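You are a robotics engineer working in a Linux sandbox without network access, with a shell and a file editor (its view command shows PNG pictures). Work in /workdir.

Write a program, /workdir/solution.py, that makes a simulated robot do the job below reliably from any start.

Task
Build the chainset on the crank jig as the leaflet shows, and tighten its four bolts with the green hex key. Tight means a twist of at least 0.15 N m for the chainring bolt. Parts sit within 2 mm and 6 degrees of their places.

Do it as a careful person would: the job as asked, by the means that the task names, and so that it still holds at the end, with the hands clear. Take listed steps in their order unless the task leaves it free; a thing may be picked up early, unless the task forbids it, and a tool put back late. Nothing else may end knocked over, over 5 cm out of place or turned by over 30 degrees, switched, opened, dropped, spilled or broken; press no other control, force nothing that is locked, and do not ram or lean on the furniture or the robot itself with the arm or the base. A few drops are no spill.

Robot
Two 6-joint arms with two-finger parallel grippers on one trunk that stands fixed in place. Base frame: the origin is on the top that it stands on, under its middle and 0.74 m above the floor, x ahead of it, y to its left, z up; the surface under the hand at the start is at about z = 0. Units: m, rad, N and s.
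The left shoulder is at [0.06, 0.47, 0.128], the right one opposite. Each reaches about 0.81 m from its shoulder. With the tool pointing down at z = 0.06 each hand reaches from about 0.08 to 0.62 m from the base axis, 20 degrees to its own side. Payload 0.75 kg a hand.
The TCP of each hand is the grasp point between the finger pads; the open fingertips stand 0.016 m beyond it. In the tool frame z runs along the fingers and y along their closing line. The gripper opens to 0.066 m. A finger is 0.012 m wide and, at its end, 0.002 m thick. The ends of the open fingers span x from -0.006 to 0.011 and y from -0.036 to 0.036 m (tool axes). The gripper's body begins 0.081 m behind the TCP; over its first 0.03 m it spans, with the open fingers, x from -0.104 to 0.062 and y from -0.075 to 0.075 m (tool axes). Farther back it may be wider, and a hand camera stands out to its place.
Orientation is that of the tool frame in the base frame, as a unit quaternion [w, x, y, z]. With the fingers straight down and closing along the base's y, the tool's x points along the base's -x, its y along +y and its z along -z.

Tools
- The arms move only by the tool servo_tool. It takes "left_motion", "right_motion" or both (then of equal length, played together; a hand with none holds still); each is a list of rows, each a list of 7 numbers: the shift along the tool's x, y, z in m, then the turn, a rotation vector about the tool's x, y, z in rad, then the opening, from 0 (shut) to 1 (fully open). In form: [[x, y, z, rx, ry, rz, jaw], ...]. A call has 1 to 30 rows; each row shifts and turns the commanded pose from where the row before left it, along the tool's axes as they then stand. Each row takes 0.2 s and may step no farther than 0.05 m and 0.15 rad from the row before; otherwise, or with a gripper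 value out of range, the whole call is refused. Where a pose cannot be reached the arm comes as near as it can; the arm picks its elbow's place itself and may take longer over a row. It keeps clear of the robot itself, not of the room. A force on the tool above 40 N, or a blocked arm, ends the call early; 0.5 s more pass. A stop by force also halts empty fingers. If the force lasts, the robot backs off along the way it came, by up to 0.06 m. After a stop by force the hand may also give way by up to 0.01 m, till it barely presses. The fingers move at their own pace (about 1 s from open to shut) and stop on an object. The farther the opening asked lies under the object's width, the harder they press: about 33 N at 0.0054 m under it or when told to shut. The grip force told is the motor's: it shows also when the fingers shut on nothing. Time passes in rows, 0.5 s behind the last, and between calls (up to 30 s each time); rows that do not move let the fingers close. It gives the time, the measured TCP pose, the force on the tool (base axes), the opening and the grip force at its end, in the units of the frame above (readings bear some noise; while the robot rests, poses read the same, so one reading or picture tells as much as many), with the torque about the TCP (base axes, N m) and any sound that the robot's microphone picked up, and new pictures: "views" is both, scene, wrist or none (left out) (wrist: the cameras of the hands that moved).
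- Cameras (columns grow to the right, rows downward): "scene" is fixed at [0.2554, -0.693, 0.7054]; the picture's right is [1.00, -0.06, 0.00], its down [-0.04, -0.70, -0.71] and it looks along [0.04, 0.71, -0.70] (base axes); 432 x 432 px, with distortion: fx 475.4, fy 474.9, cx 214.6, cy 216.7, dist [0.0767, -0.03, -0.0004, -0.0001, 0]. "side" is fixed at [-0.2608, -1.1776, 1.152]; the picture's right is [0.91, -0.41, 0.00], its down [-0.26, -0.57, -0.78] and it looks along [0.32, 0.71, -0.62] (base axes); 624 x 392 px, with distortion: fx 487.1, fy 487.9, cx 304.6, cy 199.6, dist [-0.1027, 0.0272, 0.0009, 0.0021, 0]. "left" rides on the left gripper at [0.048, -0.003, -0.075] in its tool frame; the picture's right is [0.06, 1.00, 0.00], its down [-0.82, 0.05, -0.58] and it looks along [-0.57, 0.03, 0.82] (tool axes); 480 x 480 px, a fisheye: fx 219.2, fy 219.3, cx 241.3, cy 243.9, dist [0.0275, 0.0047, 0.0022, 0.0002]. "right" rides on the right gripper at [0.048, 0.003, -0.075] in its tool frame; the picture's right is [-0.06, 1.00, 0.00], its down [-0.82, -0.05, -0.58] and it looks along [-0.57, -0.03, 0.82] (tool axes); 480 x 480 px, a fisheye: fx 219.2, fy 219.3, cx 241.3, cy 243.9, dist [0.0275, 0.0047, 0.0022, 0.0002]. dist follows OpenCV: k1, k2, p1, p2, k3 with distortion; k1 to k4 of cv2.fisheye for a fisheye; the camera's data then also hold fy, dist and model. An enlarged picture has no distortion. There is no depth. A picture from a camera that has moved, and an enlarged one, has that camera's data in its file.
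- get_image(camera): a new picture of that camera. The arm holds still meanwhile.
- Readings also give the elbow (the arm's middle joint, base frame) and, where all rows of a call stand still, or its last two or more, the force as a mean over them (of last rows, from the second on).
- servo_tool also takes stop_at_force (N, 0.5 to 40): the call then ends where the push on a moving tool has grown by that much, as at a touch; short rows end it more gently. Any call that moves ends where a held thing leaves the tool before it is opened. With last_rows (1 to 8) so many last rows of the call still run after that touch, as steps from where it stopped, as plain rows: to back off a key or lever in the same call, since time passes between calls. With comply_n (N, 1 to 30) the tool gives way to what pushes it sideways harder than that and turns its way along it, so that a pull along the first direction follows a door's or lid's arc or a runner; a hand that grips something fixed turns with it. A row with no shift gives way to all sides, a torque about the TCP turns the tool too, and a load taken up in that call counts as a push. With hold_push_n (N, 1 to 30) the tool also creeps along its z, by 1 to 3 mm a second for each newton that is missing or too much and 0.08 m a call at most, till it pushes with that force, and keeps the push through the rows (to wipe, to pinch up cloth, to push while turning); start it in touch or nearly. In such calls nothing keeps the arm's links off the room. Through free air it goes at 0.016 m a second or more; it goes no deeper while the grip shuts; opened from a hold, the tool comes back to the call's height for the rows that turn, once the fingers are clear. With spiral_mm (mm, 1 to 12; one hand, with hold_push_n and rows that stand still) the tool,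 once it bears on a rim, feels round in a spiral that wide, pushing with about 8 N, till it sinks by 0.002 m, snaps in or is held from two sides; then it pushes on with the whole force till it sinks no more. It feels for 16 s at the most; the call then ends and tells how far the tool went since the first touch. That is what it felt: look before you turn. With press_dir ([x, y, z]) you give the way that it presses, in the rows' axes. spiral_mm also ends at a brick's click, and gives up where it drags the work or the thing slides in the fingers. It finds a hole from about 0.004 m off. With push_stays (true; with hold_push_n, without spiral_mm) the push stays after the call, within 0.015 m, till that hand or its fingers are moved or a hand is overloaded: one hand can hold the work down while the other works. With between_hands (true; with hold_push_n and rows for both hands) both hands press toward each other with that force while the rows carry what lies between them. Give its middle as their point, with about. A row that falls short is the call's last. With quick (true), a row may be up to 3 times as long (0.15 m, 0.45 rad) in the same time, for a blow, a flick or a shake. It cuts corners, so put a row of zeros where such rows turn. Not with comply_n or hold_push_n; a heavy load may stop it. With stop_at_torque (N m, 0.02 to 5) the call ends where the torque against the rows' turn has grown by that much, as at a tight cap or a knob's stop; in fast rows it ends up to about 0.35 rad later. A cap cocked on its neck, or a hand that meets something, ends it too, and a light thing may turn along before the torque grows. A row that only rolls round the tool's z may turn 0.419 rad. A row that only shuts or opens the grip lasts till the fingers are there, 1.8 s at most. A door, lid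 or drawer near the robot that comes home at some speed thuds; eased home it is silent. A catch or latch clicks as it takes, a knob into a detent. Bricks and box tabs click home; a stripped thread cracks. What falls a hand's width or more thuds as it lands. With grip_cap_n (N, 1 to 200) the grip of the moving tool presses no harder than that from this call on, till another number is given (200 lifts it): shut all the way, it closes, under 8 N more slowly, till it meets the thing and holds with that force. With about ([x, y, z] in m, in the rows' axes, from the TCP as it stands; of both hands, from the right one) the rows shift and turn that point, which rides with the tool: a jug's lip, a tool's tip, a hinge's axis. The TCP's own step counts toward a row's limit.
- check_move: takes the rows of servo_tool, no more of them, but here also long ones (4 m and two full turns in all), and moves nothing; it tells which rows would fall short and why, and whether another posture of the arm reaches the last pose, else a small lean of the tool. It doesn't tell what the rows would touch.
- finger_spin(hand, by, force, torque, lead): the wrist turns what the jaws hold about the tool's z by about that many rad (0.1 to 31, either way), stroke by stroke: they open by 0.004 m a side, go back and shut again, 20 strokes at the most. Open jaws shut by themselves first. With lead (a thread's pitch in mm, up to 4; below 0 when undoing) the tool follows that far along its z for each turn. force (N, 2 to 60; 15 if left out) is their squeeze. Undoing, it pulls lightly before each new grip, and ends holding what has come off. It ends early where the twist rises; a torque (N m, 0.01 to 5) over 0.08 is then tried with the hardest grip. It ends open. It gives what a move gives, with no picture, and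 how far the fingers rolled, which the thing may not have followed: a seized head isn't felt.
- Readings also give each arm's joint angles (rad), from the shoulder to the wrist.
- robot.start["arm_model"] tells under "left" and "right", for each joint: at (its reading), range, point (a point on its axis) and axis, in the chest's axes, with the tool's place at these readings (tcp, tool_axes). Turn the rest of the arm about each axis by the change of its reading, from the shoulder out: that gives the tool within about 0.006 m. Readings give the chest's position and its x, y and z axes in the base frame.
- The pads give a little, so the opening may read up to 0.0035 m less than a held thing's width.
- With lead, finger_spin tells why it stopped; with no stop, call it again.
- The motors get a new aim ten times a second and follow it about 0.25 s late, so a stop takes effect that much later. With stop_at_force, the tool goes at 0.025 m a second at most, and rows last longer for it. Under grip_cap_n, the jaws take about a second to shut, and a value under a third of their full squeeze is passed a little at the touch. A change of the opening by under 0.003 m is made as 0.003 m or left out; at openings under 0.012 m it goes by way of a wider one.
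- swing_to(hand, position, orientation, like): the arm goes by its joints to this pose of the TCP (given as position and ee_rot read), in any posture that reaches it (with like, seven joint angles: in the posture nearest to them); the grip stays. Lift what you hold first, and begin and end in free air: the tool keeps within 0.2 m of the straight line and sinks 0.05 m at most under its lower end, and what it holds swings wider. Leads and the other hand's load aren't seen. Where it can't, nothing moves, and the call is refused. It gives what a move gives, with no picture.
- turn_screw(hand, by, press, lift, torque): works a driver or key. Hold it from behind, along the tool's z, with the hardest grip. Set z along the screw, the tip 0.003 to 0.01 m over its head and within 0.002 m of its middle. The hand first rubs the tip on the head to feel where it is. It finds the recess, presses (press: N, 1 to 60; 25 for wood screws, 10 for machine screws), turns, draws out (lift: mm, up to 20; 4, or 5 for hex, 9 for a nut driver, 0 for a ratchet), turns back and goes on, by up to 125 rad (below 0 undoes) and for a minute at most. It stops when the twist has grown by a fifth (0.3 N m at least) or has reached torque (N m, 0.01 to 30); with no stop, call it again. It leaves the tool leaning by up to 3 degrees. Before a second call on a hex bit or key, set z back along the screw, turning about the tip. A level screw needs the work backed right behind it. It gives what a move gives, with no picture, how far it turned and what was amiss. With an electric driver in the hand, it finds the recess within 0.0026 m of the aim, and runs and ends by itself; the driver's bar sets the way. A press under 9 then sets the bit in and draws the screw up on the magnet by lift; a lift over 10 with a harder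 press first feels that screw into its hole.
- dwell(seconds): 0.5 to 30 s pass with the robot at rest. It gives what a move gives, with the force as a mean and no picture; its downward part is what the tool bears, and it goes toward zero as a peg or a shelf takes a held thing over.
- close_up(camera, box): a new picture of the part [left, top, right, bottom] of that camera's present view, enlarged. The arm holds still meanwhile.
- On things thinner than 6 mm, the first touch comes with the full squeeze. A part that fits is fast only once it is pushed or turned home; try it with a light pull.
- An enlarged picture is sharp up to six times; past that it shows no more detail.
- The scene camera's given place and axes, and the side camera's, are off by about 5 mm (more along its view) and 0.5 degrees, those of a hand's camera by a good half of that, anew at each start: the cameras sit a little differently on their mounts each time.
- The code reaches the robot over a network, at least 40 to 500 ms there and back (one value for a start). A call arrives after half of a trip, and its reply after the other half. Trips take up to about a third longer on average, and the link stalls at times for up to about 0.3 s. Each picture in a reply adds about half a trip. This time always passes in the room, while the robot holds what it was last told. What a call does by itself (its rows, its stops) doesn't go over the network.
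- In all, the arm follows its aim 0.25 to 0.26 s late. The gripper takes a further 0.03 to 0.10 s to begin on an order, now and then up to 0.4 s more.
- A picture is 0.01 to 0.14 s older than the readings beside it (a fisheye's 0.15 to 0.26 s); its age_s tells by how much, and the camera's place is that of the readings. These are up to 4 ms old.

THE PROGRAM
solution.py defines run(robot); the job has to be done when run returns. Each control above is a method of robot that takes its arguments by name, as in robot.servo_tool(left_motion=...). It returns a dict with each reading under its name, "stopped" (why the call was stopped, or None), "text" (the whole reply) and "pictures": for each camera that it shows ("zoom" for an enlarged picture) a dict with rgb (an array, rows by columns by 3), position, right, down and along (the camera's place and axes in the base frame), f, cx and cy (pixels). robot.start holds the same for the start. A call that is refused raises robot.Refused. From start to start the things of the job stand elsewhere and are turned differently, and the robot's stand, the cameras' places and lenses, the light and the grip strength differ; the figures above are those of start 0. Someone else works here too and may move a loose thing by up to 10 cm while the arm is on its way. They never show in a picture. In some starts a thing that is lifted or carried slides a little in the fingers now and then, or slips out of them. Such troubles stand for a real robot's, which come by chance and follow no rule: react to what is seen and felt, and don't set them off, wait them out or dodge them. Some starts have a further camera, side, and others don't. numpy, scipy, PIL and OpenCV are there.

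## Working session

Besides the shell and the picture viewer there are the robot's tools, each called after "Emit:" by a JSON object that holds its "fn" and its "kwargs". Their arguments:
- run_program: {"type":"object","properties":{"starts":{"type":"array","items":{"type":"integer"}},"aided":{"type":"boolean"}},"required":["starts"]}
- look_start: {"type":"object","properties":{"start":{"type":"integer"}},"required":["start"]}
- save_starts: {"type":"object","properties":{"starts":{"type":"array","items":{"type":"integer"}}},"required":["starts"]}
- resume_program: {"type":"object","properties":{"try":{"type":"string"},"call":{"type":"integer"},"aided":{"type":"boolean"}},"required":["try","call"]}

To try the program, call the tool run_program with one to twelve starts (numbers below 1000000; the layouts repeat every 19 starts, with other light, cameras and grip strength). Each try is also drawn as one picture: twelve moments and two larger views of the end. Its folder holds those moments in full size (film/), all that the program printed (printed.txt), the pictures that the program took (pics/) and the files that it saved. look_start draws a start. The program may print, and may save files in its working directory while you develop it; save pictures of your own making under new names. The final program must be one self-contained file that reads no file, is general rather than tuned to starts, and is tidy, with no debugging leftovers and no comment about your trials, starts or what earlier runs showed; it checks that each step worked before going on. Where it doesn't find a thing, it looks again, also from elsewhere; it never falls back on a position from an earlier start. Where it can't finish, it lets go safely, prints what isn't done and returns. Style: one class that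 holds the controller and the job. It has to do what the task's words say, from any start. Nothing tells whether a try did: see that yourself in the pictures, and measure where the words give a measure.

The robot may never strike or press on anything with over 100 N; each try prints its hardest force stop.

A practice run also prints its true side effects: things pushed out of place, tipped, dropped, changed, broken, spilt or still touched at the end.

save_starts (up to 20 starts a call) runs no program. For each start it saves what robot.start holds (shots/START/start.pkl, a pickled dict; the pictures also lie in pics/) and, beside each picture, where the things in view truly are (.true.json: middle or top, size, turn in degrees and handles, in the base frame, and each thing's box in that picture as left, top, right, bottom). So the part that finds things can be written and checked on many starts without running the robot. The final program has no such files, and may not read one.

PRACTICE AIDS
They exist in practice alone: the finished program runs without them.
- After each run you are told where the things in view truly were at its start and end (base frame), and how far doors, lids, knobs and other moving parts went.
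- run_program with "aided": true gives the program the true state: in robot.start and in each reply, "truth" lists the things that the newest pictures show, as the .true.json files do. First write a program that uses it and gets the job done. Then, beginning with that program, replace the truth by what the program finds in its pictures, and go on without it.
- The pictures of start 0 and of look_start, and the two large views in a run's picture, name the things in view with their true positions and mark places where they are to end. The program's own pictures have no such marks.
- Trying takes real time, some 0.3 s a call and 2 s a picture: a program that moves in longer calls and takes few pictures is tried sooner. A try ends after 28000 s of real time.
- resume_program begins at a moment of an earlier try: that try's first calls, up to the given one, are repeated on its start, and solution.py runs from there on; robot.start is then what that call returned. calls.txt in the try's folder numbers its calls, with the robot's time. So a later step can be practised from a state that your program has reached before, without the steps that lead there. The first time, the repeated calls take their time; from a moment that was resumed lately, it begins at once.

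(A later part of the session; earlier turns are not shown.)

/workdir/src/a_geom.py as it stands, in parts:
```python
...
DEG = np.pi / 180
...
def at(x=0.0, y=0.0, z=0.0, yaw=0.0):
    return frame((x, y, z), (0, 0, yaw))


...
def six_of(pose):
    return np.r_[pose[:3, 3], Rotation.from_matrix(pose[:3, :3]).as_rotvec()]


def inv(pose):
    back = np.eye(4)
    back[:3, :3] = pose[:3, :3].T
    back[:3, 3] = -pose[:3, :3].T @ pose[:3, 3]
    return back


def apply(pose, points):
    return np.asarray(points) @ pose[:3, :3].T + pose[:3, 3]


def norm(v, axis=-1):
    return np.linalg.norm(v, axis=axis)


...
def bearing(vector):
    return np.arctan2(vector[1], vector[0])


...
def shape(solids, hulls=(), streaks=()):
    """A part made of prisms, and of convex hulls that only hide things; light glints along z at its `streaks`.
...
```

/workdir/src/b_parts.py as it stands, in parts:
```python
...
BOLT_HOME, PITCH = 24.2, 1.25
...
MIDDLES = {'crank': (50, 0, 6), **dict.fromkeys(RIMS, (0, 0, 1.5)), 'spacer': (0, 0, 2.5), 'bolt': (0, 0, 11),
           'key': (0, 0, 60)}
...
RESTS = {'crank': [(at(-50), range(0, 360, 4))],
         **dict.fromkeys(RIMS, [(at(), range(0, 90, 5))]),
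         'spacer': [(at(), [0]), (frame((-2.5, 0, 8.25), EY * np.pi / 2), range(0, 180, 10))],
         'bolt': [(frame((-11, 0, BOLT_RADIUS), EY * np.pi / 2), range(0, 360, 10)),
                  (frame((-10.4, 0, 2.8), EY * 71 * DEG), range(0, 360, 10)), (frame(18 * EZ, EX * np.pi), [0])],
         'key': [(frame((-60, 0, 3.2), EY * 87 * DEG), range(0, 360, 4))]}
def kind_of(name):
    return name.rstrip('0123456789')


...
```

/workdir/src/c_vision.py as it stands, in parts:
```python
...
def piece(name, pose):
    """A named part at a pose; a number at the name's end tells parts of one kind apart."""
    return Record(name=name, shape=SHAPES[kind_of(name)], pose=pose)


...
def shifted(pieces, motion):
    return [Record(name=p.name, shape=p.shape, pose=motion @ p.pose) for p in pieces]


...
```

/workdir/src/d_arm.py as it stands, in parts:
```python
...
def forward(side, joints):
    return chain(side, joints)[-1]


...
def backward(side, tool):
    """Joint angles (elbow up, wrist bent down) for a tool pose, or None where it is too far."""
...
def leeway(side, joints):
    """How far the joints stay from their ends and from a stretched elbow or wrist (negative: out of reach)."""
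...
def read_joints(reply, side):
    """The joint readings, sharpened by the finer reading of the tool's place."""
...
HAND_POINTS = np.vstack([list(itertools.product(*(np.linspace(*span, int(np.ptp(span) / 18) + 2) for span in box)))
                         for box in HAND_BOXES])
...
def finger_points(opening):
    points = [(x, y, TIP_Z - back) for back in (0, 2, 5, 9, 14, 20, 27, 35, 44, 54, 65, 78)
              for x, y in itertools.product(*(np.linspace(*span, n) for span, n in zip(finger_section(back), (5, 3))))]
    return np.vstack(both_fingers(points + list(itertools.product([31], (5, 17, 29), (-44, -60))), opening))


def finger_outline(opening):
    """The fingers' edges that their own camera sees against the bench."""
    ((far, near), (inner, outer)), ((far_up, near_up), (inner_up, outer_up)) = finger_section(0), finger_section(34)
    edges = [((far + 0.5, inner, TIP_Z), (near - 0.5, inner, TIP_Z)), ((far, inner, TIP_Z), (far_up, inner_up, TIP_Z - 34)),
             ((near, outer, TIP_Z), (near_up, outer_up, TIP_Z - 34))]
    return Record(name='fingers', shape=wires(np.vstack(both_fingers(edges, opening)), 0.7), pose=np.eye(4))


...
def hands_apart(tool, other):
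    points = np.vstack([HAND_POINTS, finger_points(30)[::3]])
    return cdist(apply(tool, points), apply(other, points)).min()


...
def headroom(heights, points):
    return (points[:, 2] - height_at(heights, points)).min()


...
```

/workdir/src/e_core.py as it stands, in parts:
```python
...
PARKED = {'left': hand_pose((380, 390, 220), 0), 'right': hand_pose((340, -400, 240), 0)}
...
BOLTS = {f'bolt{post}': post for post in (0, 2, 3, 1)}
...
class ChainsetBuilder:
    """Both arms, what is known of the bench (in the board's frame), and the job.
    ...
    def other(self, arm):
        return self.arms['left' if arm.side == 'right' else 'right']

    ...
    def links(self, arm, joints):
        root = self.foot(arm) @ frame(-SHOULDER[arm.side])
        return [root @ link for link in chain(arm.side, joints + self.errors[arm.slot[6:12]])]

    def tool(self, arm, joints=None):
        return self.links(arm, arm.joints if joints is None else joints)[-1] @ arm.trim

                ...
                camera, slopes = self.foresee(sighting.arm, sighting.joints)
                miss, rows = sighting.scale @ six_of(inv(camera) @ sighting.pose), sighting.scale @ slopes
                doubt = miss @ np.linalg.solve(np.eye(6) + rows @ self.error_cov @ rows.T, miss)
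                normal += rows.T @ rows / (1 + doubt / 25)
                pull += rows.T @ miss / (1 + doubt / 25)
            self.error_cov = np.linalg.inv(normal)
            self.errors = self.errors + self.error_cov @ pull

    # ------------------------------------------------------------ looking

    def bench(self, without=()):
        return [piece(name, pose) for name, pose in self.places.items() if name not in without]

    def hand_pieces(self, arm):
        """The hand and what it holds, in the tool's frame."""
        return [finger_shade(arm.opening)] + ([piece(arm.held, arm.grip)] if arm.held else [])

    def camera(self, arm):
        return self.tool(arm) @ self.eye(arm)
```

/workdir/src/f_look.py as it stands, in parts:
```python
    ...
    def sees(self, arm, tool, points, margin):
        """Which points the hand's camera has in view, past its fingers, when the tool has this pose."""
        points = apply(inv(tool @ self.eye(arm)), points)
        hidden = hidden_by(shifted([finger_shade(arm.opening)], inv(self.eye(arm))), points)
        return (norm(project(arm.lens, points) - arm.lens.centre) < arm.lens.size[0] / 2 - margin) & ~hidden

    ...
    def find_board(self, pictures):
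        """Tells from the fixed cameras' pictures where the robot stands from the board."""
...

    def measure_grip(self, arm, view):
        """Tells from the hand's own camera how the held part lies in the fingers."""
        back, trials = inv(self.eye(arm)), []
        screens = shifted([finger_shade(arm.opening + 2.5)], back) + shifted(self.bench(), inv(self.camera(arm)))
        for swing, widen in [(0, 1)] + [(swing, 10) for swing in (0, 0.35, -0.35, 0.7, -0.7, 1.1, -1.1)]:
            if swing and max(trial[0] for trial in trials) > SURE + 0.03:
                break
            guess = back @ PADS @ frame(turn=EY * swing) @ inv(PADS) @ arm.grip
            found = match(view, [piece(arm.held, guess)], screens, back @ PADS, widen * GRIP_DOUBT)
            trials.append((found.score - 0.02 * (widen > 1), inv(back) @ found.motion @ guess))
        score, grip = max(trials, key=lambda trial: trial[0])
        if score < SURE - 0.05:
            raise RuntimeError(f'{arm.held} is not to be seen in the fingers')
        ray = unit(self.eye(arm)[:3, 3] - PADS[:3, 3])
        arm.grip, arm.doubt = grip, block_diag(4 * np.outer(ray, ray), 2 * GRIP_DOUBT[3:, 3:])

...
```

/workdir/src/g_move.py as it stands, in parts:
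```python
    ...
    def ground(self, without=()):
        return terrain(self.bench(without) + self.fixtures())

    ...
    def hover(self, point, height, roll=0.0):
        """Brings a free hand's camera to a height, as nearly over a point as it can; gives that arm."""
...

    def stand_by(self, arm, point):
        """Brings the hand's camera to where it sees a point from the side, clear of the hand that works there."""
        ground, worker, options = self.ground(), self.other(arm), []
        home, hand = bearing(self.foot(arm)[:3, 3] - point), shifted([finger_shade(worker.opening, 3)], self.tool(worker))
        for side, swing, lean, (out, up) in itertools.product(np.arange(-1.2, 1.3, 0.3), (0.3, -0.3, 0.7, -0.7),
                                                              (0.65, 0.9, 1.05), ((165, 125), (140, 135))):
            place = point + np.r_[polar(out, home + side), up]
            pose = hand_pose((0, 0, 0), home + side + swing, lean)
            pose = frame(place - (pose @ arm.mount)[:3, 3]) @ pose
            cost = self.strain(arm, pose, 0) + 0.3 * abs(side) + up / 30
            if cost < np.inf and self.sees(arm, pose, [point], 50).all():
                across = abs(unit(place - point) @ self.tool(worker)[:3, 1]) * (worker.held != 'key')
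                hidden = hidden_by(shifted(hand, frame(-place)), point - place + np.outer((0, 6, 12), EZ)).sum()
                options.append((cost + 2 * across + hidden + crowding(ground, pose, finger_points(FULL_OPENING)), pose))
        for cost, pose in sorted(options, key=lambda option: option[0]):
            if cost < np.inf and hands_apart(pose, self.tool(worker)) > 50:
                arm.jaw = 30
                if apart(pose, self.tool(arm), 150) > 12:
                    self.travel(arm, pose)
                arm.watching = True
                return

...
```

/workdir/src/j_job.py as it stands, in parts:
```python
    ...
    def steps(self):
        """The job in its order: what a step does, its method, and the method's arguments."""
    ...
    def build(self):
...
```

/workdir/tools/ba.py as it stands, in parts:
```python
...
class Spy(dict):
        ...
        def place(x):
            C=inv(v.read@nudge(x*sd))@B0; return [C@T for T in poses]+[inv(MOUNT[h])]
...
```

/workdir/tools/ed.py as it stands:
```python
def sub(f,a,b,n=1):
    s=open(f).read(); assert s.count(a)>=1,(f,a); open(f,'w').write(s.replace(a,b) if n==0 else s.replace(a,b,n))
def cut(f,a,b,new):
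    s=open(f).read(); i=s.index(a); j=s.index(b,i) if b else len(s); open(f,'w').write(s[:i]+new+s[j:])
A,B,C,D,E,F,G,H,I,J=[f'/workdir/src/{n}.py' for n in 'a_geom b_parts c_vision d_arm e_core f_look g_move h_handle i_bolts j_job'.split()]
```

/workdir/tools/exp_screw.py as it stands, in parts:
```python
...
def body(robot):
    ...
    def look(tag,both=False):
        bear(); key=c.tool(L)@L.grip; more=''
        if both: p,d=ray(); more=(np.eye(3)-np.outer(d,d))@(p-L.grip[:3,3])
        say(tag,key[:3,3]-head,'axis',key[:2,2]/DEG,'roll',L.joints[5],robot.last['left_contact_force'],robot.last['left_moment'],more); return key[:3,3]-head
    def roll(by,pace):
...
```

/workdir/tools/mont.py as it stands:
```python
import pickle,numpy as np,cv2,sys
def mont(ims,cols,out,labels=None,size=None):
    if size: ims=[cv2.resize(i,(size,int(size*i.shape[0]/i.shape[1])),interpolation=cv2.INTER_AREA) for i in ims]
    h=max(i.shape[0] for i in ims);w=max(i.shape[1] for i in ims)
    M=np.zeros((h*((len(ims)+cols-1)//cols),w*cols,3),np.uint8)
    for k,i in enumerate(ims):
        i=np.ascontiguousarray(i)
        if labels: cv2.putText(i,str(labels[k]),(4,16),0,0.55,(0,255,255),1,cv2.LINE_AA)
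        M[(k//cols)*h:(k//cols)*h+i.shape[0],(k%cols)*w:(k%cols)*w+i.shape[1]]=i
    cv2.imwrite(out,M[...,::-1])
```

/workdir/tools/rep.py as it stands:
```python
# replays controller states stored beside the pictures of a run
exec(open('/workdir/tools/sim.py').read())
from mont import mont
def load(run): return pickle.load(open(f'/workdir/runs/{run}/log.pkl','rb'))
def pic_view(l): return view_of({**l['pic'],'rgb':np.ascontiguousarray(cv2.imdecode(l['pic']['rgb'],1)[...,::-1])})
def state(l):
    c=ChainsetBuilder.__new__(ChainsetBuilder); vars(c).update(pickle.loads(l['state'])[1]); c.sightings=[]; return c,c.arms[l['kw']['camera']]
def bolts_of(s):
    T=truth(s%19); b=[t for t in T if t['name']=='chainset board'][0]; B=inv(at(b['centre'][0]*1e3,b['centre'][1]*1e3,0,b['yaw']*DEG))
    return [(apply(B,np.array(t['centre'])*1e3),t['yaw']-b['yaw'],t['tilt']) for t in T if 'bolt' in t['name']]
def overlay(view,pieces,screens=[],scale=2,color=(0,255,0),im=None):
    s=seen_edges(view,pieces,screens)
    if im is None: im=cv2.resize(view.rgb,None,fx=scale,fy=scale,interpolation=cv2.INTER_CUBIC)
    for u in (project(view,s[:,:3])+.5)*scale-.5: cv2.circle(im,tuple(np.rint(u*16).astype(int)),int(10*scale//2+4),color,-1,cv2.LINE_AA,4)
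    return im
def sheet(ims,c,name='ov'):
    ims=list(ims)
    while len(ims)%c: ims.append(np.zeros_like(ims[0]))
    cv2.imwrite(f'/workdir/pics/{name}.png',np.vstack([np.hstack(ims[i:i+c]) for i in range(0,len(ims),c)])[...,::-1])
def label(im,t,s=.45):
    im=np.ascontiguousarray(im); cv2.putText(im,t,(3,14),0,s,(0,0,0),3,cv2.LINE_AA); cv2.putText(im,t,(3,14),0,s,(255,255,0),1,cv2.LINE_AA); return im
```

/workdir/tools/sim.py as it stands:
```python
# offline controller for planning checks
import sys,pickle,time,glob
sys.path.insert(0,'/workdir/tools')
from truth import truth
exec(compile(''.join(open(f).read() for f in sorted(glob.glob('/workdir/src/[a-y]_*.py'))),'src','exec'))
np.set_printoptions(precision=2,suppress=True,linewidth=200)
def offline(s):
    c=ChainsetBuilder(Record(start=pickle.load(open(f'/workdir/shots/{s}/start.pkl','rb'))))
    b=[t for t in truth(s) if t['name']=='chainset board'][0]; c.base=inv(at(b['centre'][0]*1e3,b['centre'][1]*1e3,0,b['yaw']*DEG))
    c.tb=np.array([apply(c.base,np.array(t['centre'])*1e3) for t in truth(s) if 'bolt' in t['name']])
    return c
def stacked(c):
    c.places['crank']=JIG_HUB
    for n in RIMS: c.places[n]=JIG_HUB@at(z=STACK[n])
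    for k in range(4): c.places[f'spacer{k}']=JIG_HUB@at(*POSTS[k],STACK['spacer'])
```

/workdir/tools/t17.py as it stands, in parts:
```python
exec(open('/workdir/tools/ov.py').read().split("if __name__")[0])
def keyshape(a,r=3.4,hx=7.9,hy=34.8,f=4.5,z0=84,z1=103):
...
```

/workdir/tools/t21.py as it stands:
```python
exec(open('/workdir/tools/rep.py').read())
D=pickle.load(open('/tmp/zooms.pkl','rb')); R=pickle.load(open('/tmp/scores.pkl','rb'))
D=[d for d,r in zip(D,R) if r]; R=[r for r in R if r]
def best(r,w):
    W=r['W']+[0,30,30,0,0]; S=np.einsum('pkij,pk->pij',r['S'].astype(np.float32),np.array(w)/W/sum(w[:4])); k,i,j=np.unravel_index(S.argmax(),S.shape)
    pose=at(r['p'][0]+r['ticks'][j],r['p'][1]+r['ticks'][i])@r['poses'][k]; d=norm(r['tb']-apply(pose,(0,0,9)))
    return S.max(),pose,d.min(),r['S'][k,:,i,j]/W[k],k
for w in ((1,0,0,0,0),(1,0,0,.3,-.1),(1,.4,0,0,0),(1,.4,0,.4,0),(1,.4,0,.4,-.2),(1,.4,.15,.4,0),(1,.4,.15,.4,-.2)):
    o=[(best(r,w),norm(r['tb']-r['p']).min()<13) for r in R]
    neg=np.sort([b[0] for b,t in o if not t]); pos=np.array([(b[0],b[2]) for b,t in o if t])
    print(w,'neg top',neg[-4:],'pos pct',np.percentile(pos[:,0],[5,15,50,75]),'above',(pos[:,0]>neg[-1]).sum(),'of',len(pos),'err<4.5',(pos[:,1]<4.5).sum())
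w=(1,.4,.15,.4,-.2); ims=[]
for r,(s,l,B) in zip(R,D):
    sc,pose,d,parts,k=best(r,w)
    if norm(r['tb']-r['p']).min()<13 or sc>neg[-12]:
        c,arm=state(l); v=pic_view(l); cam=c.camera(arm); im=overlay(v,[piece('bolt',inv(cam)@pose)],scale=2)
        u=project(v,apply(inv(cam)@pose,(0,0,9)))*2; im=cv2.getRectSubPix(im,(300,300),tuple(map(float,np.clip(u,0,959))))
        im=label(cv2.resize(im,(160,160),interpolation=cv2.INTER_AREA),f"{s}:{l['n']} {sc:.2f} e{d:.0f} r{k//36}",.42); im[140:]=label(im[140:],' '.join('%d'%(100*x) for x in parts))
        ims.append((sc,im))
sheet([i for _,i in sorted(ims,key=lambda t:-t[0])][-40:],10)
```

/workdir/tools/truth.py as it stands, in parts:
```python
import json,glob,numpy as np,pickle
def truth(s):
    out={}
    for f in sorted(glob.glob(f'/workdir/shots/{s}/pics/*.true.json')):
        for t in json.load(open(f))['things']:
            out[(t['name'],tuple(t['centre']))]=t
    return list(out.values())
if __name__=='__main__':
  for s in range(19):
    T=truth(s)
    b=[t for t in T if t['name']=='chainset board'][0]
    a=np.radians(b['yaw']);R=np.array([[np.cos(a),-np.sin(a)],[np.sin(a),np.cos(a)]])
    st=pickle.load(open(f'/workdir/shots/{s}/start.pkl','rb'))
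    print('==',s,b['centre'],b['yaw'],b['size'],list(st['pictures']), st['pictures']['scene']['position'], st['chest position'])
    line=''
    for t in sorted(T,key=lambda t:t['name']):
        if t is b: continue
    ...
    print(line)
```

```bash
cd /workdir && python3 - <<'EOF'
exec(open('/workdir/tools/ed.py').read())
cut(E,"    # ------------------------------------------------------------ looking",None,"")
EOF
cat > tools/log.py <<'EOF'
# ---- development logging (not part of the final program)
import pickle, time, traceback, sys, os
np.set_printoptions(precision=2, suppress=True, linewidth=200)
LOG, CALLS, LINES, OWNER, DEPTH, CHUNK, CLOCK = [], [0], [], [], [0], [0], [0.0]
D6 = np.repeat([1, 1 / DEG], 3)
def state_of(c, skip):
    state = {k: v for k, v in vars(c).items() if k not in skip}; keep = [(a.lens.rgb, a.lens.slopes) for a in c.arms.values()]
    for a in c.arms.values(): a.lens.rgb = a.lens.slopes = None
    out = pickle.dumps((CALLS[0], state))
    for a, k in zip(c.arms.values(), keep): a.lens.rgb, a.lens.slopes = k
    return out
_note = ChainsetBuilder.note
def note(self, r): OWNER[:] = [self]; return _note(self, r)
ChainsetBuilder.note = note
def short(x):
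    if isinstance(x, (float, np.floating)): return '%.2f' % x
    if isinstance(x, np.ndarray) and x.shape == (4, 4):
        return '<%.1f %.1f %.1f y%.0f t%.1f>' % (*x[:3, 3], bearing(x[:, 0] if abs(x[2, 2]) > .7 else x[:, 2]) / DEG, np.arccos(np.clip(x[2, 2], -1, 1)) / DEG)
    if isinstance(x, Record):
        if hasattr(x, 'side'): return x.side
        if hasattr(x, 'rgb'): return 'pic%d' % x.n
        if hasattr(x, 'number'): return 'pick(%s %s cost %.2f w%.0f gap%.1f tool%s)' % (x.arm.side, x.name, x.cost, x.width, x.gap, short(x.tool))
        if hasattr(x, 'seat'): return 'place(%.2f %s drop %s)' % (x.cost, short(x.seat), x.drop)
    if isinstance(x, dict): return '{}'
    if isinstance(x, np.ndarray) and x.size > 12: return 'arr'
    if isinstance(x, (list, tuple)): return '(' + ' '.join(short(v) for v in x[:(6 if len(x) <= 6 and not (x and isinstance(x[0], tuple)) else 1)]) + (' ..%d' % len(x) if len(x) > 6 else '') + ')'
    return str(x)
def say(*a):
    LINES.append(f'[{CALLS[0]} {CLOCK[0]:.0f}s] ' + ' ' * DEPTH[0] + ' '.join(short(x) for x in a))
def callers(n=4):
    f = sys._getframe(2); out = []
    while f and len(out) < n:
        if f.f_code.co_name not in ('<listcomp>', '<genexpr>', 'call', 'wrapped'): out.append(f.f_code.co_name)
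        f = f.f_back
    return '<'.join(out)
class Spy:
    def __init__(s, robot): s.robot = robot; s.start = robot.start; s.Refused = robot.Refused; s.last = robot.start
    def __getattr__(s, name):
        def call(**kw):
            r = getattr(s.robot, name)(**kw); CALLS[0] += 1
            e = dict(kind=name, n=CALLS[0], by=callers(6), kw={k: v for k, v in kw.items() if 'motion' not in k}, r={k: v for k, v in r.items() if k != 'pictures'})
            for k, p in (r.get('pictures') or {}).items():
                if OWNER: e['state'] = state_of(OWNER[0], ('robot', 'sightings'))
                p['n'] = CALLS[0]
                e['pic'] = {**p, 'rgb': cv2.imencode('.jpg', np.asarray(p['rgb'])[..., ::-1], [1, 96, cv2.IMWRITE_JPEG_SAMPLING_FACTOR, cv2.IMWRITE_JPEG_SAMPLING_FACTOR_444])[1]}
            if 'left_position' in r: s.last = r
            CLOCK[0] = r.get('clock', CLOCK[0])
            if r.get('stopped'): say('HALT', name, r['stopped'], e['by'])
            LOG.append(e)
            if len(LOG) > 600: dump()
            return r
        return call
_view_of, _match = view_of, match
def view_of(p):
    v = _view_of(p); v.n = p.get('n', 0); return v
def match(view, pieces, screens, pivot, prior, *a, **k):
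    m = _match(view, pieces, screens, pivot, prior, *a, **k)
    slim = lambda ps: [(p.name, p.pose, getattr(p.shape, 'opening', None)) for p in ps]
    LOG.append(dict(kind='match', n=view.n, by=callers(), pieces=slim(pieces), screens=slim(screens), pivot=pivot, prior=prior, m=vars(m)))
    say('~match', view.n, callers(1), pieces[0].name if len(pieces) == 1 else len(pieces), 'score', float(m.score), 'n', m.count, 'strain', float(m.strain), m.step * D6)
    return m
_shade = finger_shade
def finger_shade(opening, *a):
    p = _shade(opening, *a); p.shape.opening = opening; return p
def traced(name, after=None):
    f = getattr(ChainsetBuilder, name)
    def wrapped(self, *a, **k):
        n0, t0 = CALLS[0], time.process_time()
        if after is None: say('>' + name, *a, *k.values())
        DEPTH[0] += 1
        try: out = f(self, *a, **k)
        except RuntimeError as e:
            if not hasattr(e, 'told'): e.told = 1; say('MISHAP', e, 'in', name)
            raise
        finally: DEPTH[0] -= 1
        if after is None and out is not None: say('=' + name, out)
        elif after is True: say(name, *a, *k.values(), '->', out, '(cpu %.1f)' % (time.process_time() - t0))
        elif after: after(self, out, CALLS[0] - n0, *a, **k)
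        return out
    setattr(ChainsetBuilder, name, wrapped)
for n in 'search take approach thread fit_on lay_down let_go recover hand_over start_bolt tighten clear_away'.split(): traced(n)
for n in 'plan identify measure check_seat check_load check_height hover find_board travel'.split(): traced(n, True)
traced('stand_by', lambda s, out, n, arm, p: say('stand_by', arm, arm.watching, s.camera(arm)[:3, 3] - p))
traced('measure_grip', lambda s, out, n, arm, v: say('grip', arm.held, six_of(arm.grip) * D6))
traced('twist', lambda s, out, n, arm, by, *a: say('twist', by, 'torque', arm.torque, 'roll', arm.joints[5], s.tool(arm)))
traced('settle', lambda s, out, n, arm, goal, point, *a, **k: say('settle', arm.side, out, n, apply(s.tool(arm), point) - apply(goal, point)))
traced('sink', lambda s, out, n, arm, goal, *a, **k: say('sink', arm.side, n, (s.tool(arm) - goal)[:3, 3], 'F', s.robot.last[arm.side + '_contact_force']))
traced('set_jaw', lambda s, out, n, arm, o: say('jaw', arm.side, o, '->', arm.opening, 'F', s.robot.last[arm.side + '_grip_force']))
_steer = ChainsetBuilder.steer
def steer(self, arm, path, rest=1, free=True, **k):
    q0, d0 = arm.joints, arm.droop
    _steer(self, arm, path, rest, free, **k)
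    LOG.append(dict(kind='steer', n=CALLS[0], side=arm.side, by=callers(1), q0=q0, goal=path[-1], q=arm.joints, aim=backward(arm.side, arm.command), droop=d0, free=free, held=arm.held, len=len(path)))
ChainsetBuilder.steer = steer
def checkpoint(c, tag):
    open(f'ck_{CALLS[0]:04d}.pkl', 'wb').write(state_of(c, ('robot',))); say('CHECKPOINT', tag)
_persist = ChainsetBuilder.persist
def persist(self, step, *args):
    self.step_no = getattr(self, 'step_no', -1) + 1
    checkpoint(self, '%d %s' % (self.step_no, ([s[0] for s in self.steps()] + ['end'] * 9)[self.step_no])); return _persist(self, step, *args)
ChainsetBuilder.persist = persist
def restore(robot, pattern):
    import glob
    off = lambda state: max(np.abs(a.joints - read_joints(robot.start, h)).max() for h, a in state['arms'].items())
    f, (n, state) = min([(f, pickle.load(open(f, 'rb'))) for f in glob.glob(pattern)], key=lambda t: off(t[1][1]))
    c = ChainsetBuilder.__new__(ChainsetBuilder); vars(c).update(state); c.robot = robot; CALLS[0] = n; say('RESTORED', f, 1e3 * off(state))
    c.note(robot.start); return c
def carry_on(c, count=99):
    first = c.step_no; c.step_no -= 1
    try:
        for s in c.steps()[first:first + count]: c.persist(*s[1:])
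    finally: c.persist(c.stand_clear)
def dump():
    pickle.dump(LOG, open('log%02d.pkl' % CHUNK[0], 'wb')); CHUNK[0] += 1; LOG.clear(); open('trace.txt', 'w').write('\n'.join(LINES) + '\n')
def run(robot):
    t0 = time.time()
    try: body(Spy(robot))
    except Exception: traceback.print_exc(limit=-3); LINES.append(traceback.format_exc())
    dump(); print('real %.0f cpu %.0f mishaps %d' % (time.time() - t0, time.process_time(), sum('MISHAP' in l for l in LINES)))
EOF
cat > exp.py <<'EOF'
def body(robot):
    ChainsetBuilder(robot).build()
EOF
cp exp.py tools/exp_all.py
python3 - <<'EOF'
exec(open('/workdir/tools/ed.py').read())
sub('/workdir/tools/rep.py',"def load(run): return pickle.load(open(f'/workdir/runs/{run}/log.pkl','rb'))","def load(run): return [l for f in sorted(glob.glob(f'/workdir/runs/{run}/log*.pkl')) for l in pickle.load(open(f,'rb'))]")
open('/workdir/tools/ov.py','w').write('''exec(open('/workdir/tools/rep.py').read())
def things(slim,opening=20):
    out=[]
    for n,p,o in slim:
        if n=='hand': out.append(Record(name=n,shape=finger_shade(o or opening).shape,pose=p))
        elif n=='fingers': out.append(Record(name=n,shape=finger_outline(opening).shape,pose=p))
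        else: out.append(piece(n,p))
    return out
def show(L,n,scale=2,raw=False):
    l=[l for l in L if l['kind']=='close_up' and l['n']==n][0]; v=pic_view(l); side=l['kw']['camera']
    op=state(l)[1].opening
    im=cv2.resize(v.rgb,None,fx=scale,fy=scale,interpolation=cv2.INTER_CUBIC)
    im=(255*(im/max(60,np.percentile(im,99.5))).clip(0,1)**.8).astype(np.uint8)
    if not raw:
      for m,c in zip([m for m in L if m['kind']=='match' and m['n']==n],[(0,255,0),(255,255,0),(0,255,255),(255,0,255)]*9):
        im=overlay(v,shifted(things(m['pieces'],op),m['m']['motion']),things(m['screens'],op),scale,c,im)
    return label(im,f"{n} {side} {l['by'][6:]}")
if __name__=='__main__':
    L=load(sys.argv[1]); ns=sys.argv[2:]; sc=1.5 if len(ns)<=4 else 1
    ims=[show(L,int(n.rstrip('r')),sc,n.endswith('r')) for n in ns]
    sheet(ims,min(len(ns),2) if len(ns)<=4 else 3 if len(ns) in (5,6,9) else 4)
''')
EOF
cat > /tmp/t.py <<'EOF'
exec(open('/workdir/tools/sim.py').read())
_m=match; _s=sweep; R=[]
def match(*a):
    r=_m(*a); R.append(round(r.score,2)); return r
def sweep(*a):
    r=_s(*a); R.append([round(float(x[0]),2) for x in r]); return r
for s in range(19):
    c=offline(s); true=c.base.copy(); t=time.time(); R.clear(); ok=c.find_board(c.robot.start['pictures'])
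    print(s,ok,R,six_of(true@inv(c.base))*np.repeat([1,1/DEG],3),'%.1fs'%(time.time()-t))
EOF
python3 /tmp/t.py
```

```text
0 True [[0.33], np.float64(0.4), [0.32], np.float64(0.25)] [-6.48  8.36  0.    0.    0.   -0.6 ] 15.4s
1 True [[0.39], np.float64(0.38), [0.35], np.float64(0.33)] [ 2.57  2.02  0.    0.    0.   -0.65] 14.4s
2 True [[0.36], np.float64(0.4), [0.39], np.float64(0.3)] [ 3.93 -1.29  0.    0.    0.    1.14] 14.9s
3 True [[0.37], np.float64(0.38), [0.43], np.float64(0.39)] [-1.58  0.07  0.    0.    0.    0.01] 14.7s
4 True [[0.33], np.float64(0.37), [0.43], np.float64(0.37)] [ 5.76 -3.14  0.    0.    0.    0.72] 14.2s
5 True [[0.45], np.float64(0.38), [0.35], np.float64(0.33)] [-6.03 -1.47  0.    0.    0.    0.59] 14.2s
6 True [[0.32], np.float64(0.32), [0.32], np.float64(0.33)] [-7.07  0.51  0.    0.    0.    0.2 ] 14.8s
7 True [[0.39], np.float64(0.42), [0.32], np.float64(0.29)] [ 2.95 -0.59  0.    0.    0.   -0.52] 15.3s
8 True [[0.39], np.float64(0.43), [0.35], np.float64(0.31)] [3.61 0.79 0.   0.   0.   0.15] 15.3s
9 True [[0.29], np.float64(0.33), [0.36], np.float64(0.33)] [1.01 5.51 0.   0.   0.   0.23] 14.5s
10 True [[0.41], np.float64(0.38), [0.4], np.float64(0.29)] [-9.22 -2.8   0.    0.    0.    0.78] 13.9s
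11 True [[0.26], np.float64(0.36), [0.35], np.float64(0.31)] [-10.04  -0.62   0.     0.     0.     0.51] 14.7s
12 True [[0.33], np.float64(0.35), [0.37], np.float64(0.35)] [-5.43  4.58  0.    0.    0.    0.09] 14.6s
13 True [[0.42], np.float64(0.34), [0.3], np.float64(0.42)] [ 2.4  -5.18  0.    0.    0.    0.63] 15.3s
14 True [[0.37], np.float64(0.35), [0.34], np.float64(0.31)] [-0.19  2.9   0.    0.    0.   -0.59] 15.4s
15 True [[0.32], np.float64(0.34), [0.38], np.float64(0.29)] [ 0.13  3.47  0.    0.    0.   -0.26] 15.2s
16 True [[0.4], np.float64(0.39), [0.43], np.float64(0.35)] [-0.04  5.56  0.    0.    0.   -0.54] 15.3s
17 True [[0.44], np.float64(0.37), [0.37], np.float64(0.37)] [ 0.63  3.85  0.    0.    0.   -0.5 ] 15.6s
18 True [[0.31], np.float64(0.31), [0.43], np.float64(0.38)] [2.69 8.65 0.   0.   0.   0.37] 15.5s
```

```bash
cd /workdir && cat > tools/dry.py <<'EOF'
# kinematic dry run with perfect senses
exec(open('/workdir/tools/rep.py').read())
def lead(j,w): return np.zeros(6)
K=ChainsetBuilder
K.note=lambda s,r: r
_init=K.__init__
def init(s,robot):
    _init(s,robot)
    for h,a in s.arms.items(): a.joints=read_joints(robot.start,h); a.opening=66; a.torque=0; a.width=None
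K.__init__=init
WARN=[]
def segs(c,arm):
    L=[l[:3,3] for l in c.links(arm,arm.joints)]; P=[L[1],L[2],L[3],L[3]+(L[6]-L[3])*.5]
    return np.vstack([np.linspace(a,b,12) for a,b in zip(P,P[1:])])
def play(c,arm,aims,rest=1):
    arm.watching=False; g=c.ground(['key'] if any(a.held=='key' for a in c.arms.values()) else [])[0]; by=callers(7); CALLS[0]+=1; CLOCK[0]+=.9+.2*(rest+len(aims)); worst={}
    for q in aims:
        if np.abs(q-arm.joints).max()>.45: worst['jump']=-np.abs(q-arm.joints).max()
        arm.joints=np.array(q); t=c.tool(arm); o=c.other(arm)
        for k,v in dict(body=headroom(g,apply(t,HAND_POINTS))-3,fing=headroom(g,apply(t,finger_points(round(max(arm.opening,arm.jaw)))))+(6 if 'thread' in by else 1),
            hands=hands_apart(t,c.tool(o))-(3 if 'hand_over' in by else 35),links=cdist(segs(c,arm),np.vstack([segs(c,o),apply(c.tool(o),HAND_POINTS)])).min()-80,
            mast=norm(segs(c,arm)[:,:2]-c.base[:2,3]).min()-70,lee=leeway(arm.side,arm.joints),linkg=headroom(g,segs(c,arm)[12:])-35).items():
            if v<0: worst[k]=min(worst.get(k,0),v)
    arm.command=forward(arm.side,arm.joints)
    if not arm.held: arm.opening=arm.jaw
    if arm.jaw<11: arm.opening=(arm.width or 13)-1
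    if worst: say('WARN',arm.side,str({k:round(float(v),2) for k,v in worst.items()}),by); WARN.append(LINES[-1])
K.play=play
_pinch=K.pinch
def pinch(c,p): p.arm.width=p.width; _pinch(c,p)
K.pinch=pinch
def photo(c,arm,points,pad):
    s=c.sees(arm,c.tool(arm),np.atleast_2d(points),30).mean()
    if s<.25: say('WARN blind',arm.side,float(s),callers(5)); WARN.append(LINES[-1])
K.photo=photo
K.take_bearings=K.measure_grip=K.watch_load=lambda *a,**k:None
K.study_fingers=K.find_board=lambda *a:True
K.measure=lambda c,arm,v,name,guess,spread:(guess,1.)
K.identify=lambda c,arm,v,name,p,span:(c.places[name],1.)
def search(c,names,centre,spread):
    for n in names:
        p=c.truebolts.pop() if c.truebolts else at(*c.lost[n][:2],12,1.)@RESTS[kind_of(n)][0][0]; c.hover(apply(p,MIDDLES['bolt']),280); c.hover(apply(p,MIDDLES['bolt']),190); c.places[n]=p
K.search=search
def swing(c):
    for h,a in c.arms.items(): a.joints=backward(h,PARKED[h]); a.command=PARKED[h]
K.swing_aside=swing
_twist=K.twist
def twist(c,arm,by,point=(0,0,0)):
    _twist(c,arm,by,point)
    if arm.held: arm.torque=max(0,arm.torque+by*.5) if by>0 else 0
    elif by>0:
        n=min(c.seated&set(BOLTS),key=lambda n:norm((c.places[n]-c.tool(arm))[:2,3])); c.places[n]=at(z=-by*PITCH/2/np.pi)@c.places[n]
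K.twist=twist
exec(open('/workdir/tools/log.py').read())
def checkpoint(c,tag): say('CHECKPOINT',tag)
def true_poses(s,rng=None):
    out=[]
    for p,yaw,tilt in bolts_of(s):
        lv=12 if p[2]>14 else 0
        out.append(at(*p[:2],lv,rng.uniform(0,6.28))@RESTS['bolt'][2 if tilt>150 else 1 if tilt<80 else 0][0])
    while len(out)<4: out.append(at(140+30*len(out),-20,12,1.)@RESTS['bolt'][0][0])
    return out
if __name__=='__main__':
  import collections
  for s in map(int,sys.argv[1:]):
    LINES.clear(); WARN.clear(); LOG.clear(); CALLS[0]=0; CLOCK[0]=0; DEPTH[0]=0; t=time.time()
    c=offline(s%19); c.robot.last=collections.defaultdict(float); c.robot.Refused=KeyboardInterrupt; c.truebolts=true_poses(s,np.random.default_rng(s))
    try: c.build()
    except Exception: traceback.print_exc(limit=-4)
    open(f'/tmp/dry{s}.txt','w').write('\n'.join(LINES)); print('==',s,'calls',CALLS[0],'clock %.0f cpu %.0f'%(CLOCK[0],time.time()-t),'laydowns',sum('>lay_down' in l for l in LINES))
    for l in ([l for l in LINES if 'MISHAP' in l][:3]+WARN[:6]): print('   ',' '.join(l.split())[:200])
    print('    warns',len(WARN),flush=True)
EOF
sed -i "s|exec(compile(''.join(open(f).read() for f in sorted(glob.glob('/workdir/src/\[a-y\]_\*.py'))),'src','exec'))|open('/tmp/src.py','w').write(_s:=''.join(open(f).read() for f in sorted(glob.glob('/workdir/src/[a-y]_*.py')))); exec(compile(_s,'/tmp/src.py','exec'))|" tools/sim.py; head -5 tools/sim.py; timeout 500 python3 tools/dry.py 0
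```

```text
# offline controller for planning checks
import sys,pickle,time,glob
sys.path.insert(0,'/workdir/tools')
from truth import truth
open('/tmp/src.py','w').write(_s:=''.join(open(f).read() for f in sorted(glob.glob('/workdir/src/[a-y]_*.py')))); exec(compile(_s,'/tmp/src.py','exec'))
The chainset is built and its four bolts are tight.
== 0 calls 457 clock 1222 cpu 38 laydowns 0
    [155 404s] WARN left {'fing': -6.2} steer<steer<sink<start_bolt<persist<persist<build
    [156 408s] WARN left {'fing': -6.2} twist<twist<start_bolt<persist<persist<build<<module>
    [160 417s] WARN left {'fing': -6.21} steer<steer<sink<start_bolt<persist<persist<build
    [161 421s] WARN left {'fing': -6.22} twist<twist<start_bolt<persist<persist<build<<module>
    [165 430s] WARN left {'fing': -6.23} steer<steer<sink<start_bolt<persist<persist<build
    [166 434s] WARN left {'fing': -6.24} twist<twist<start_bolt<persist<persist<build<<module>
    warns 53
```

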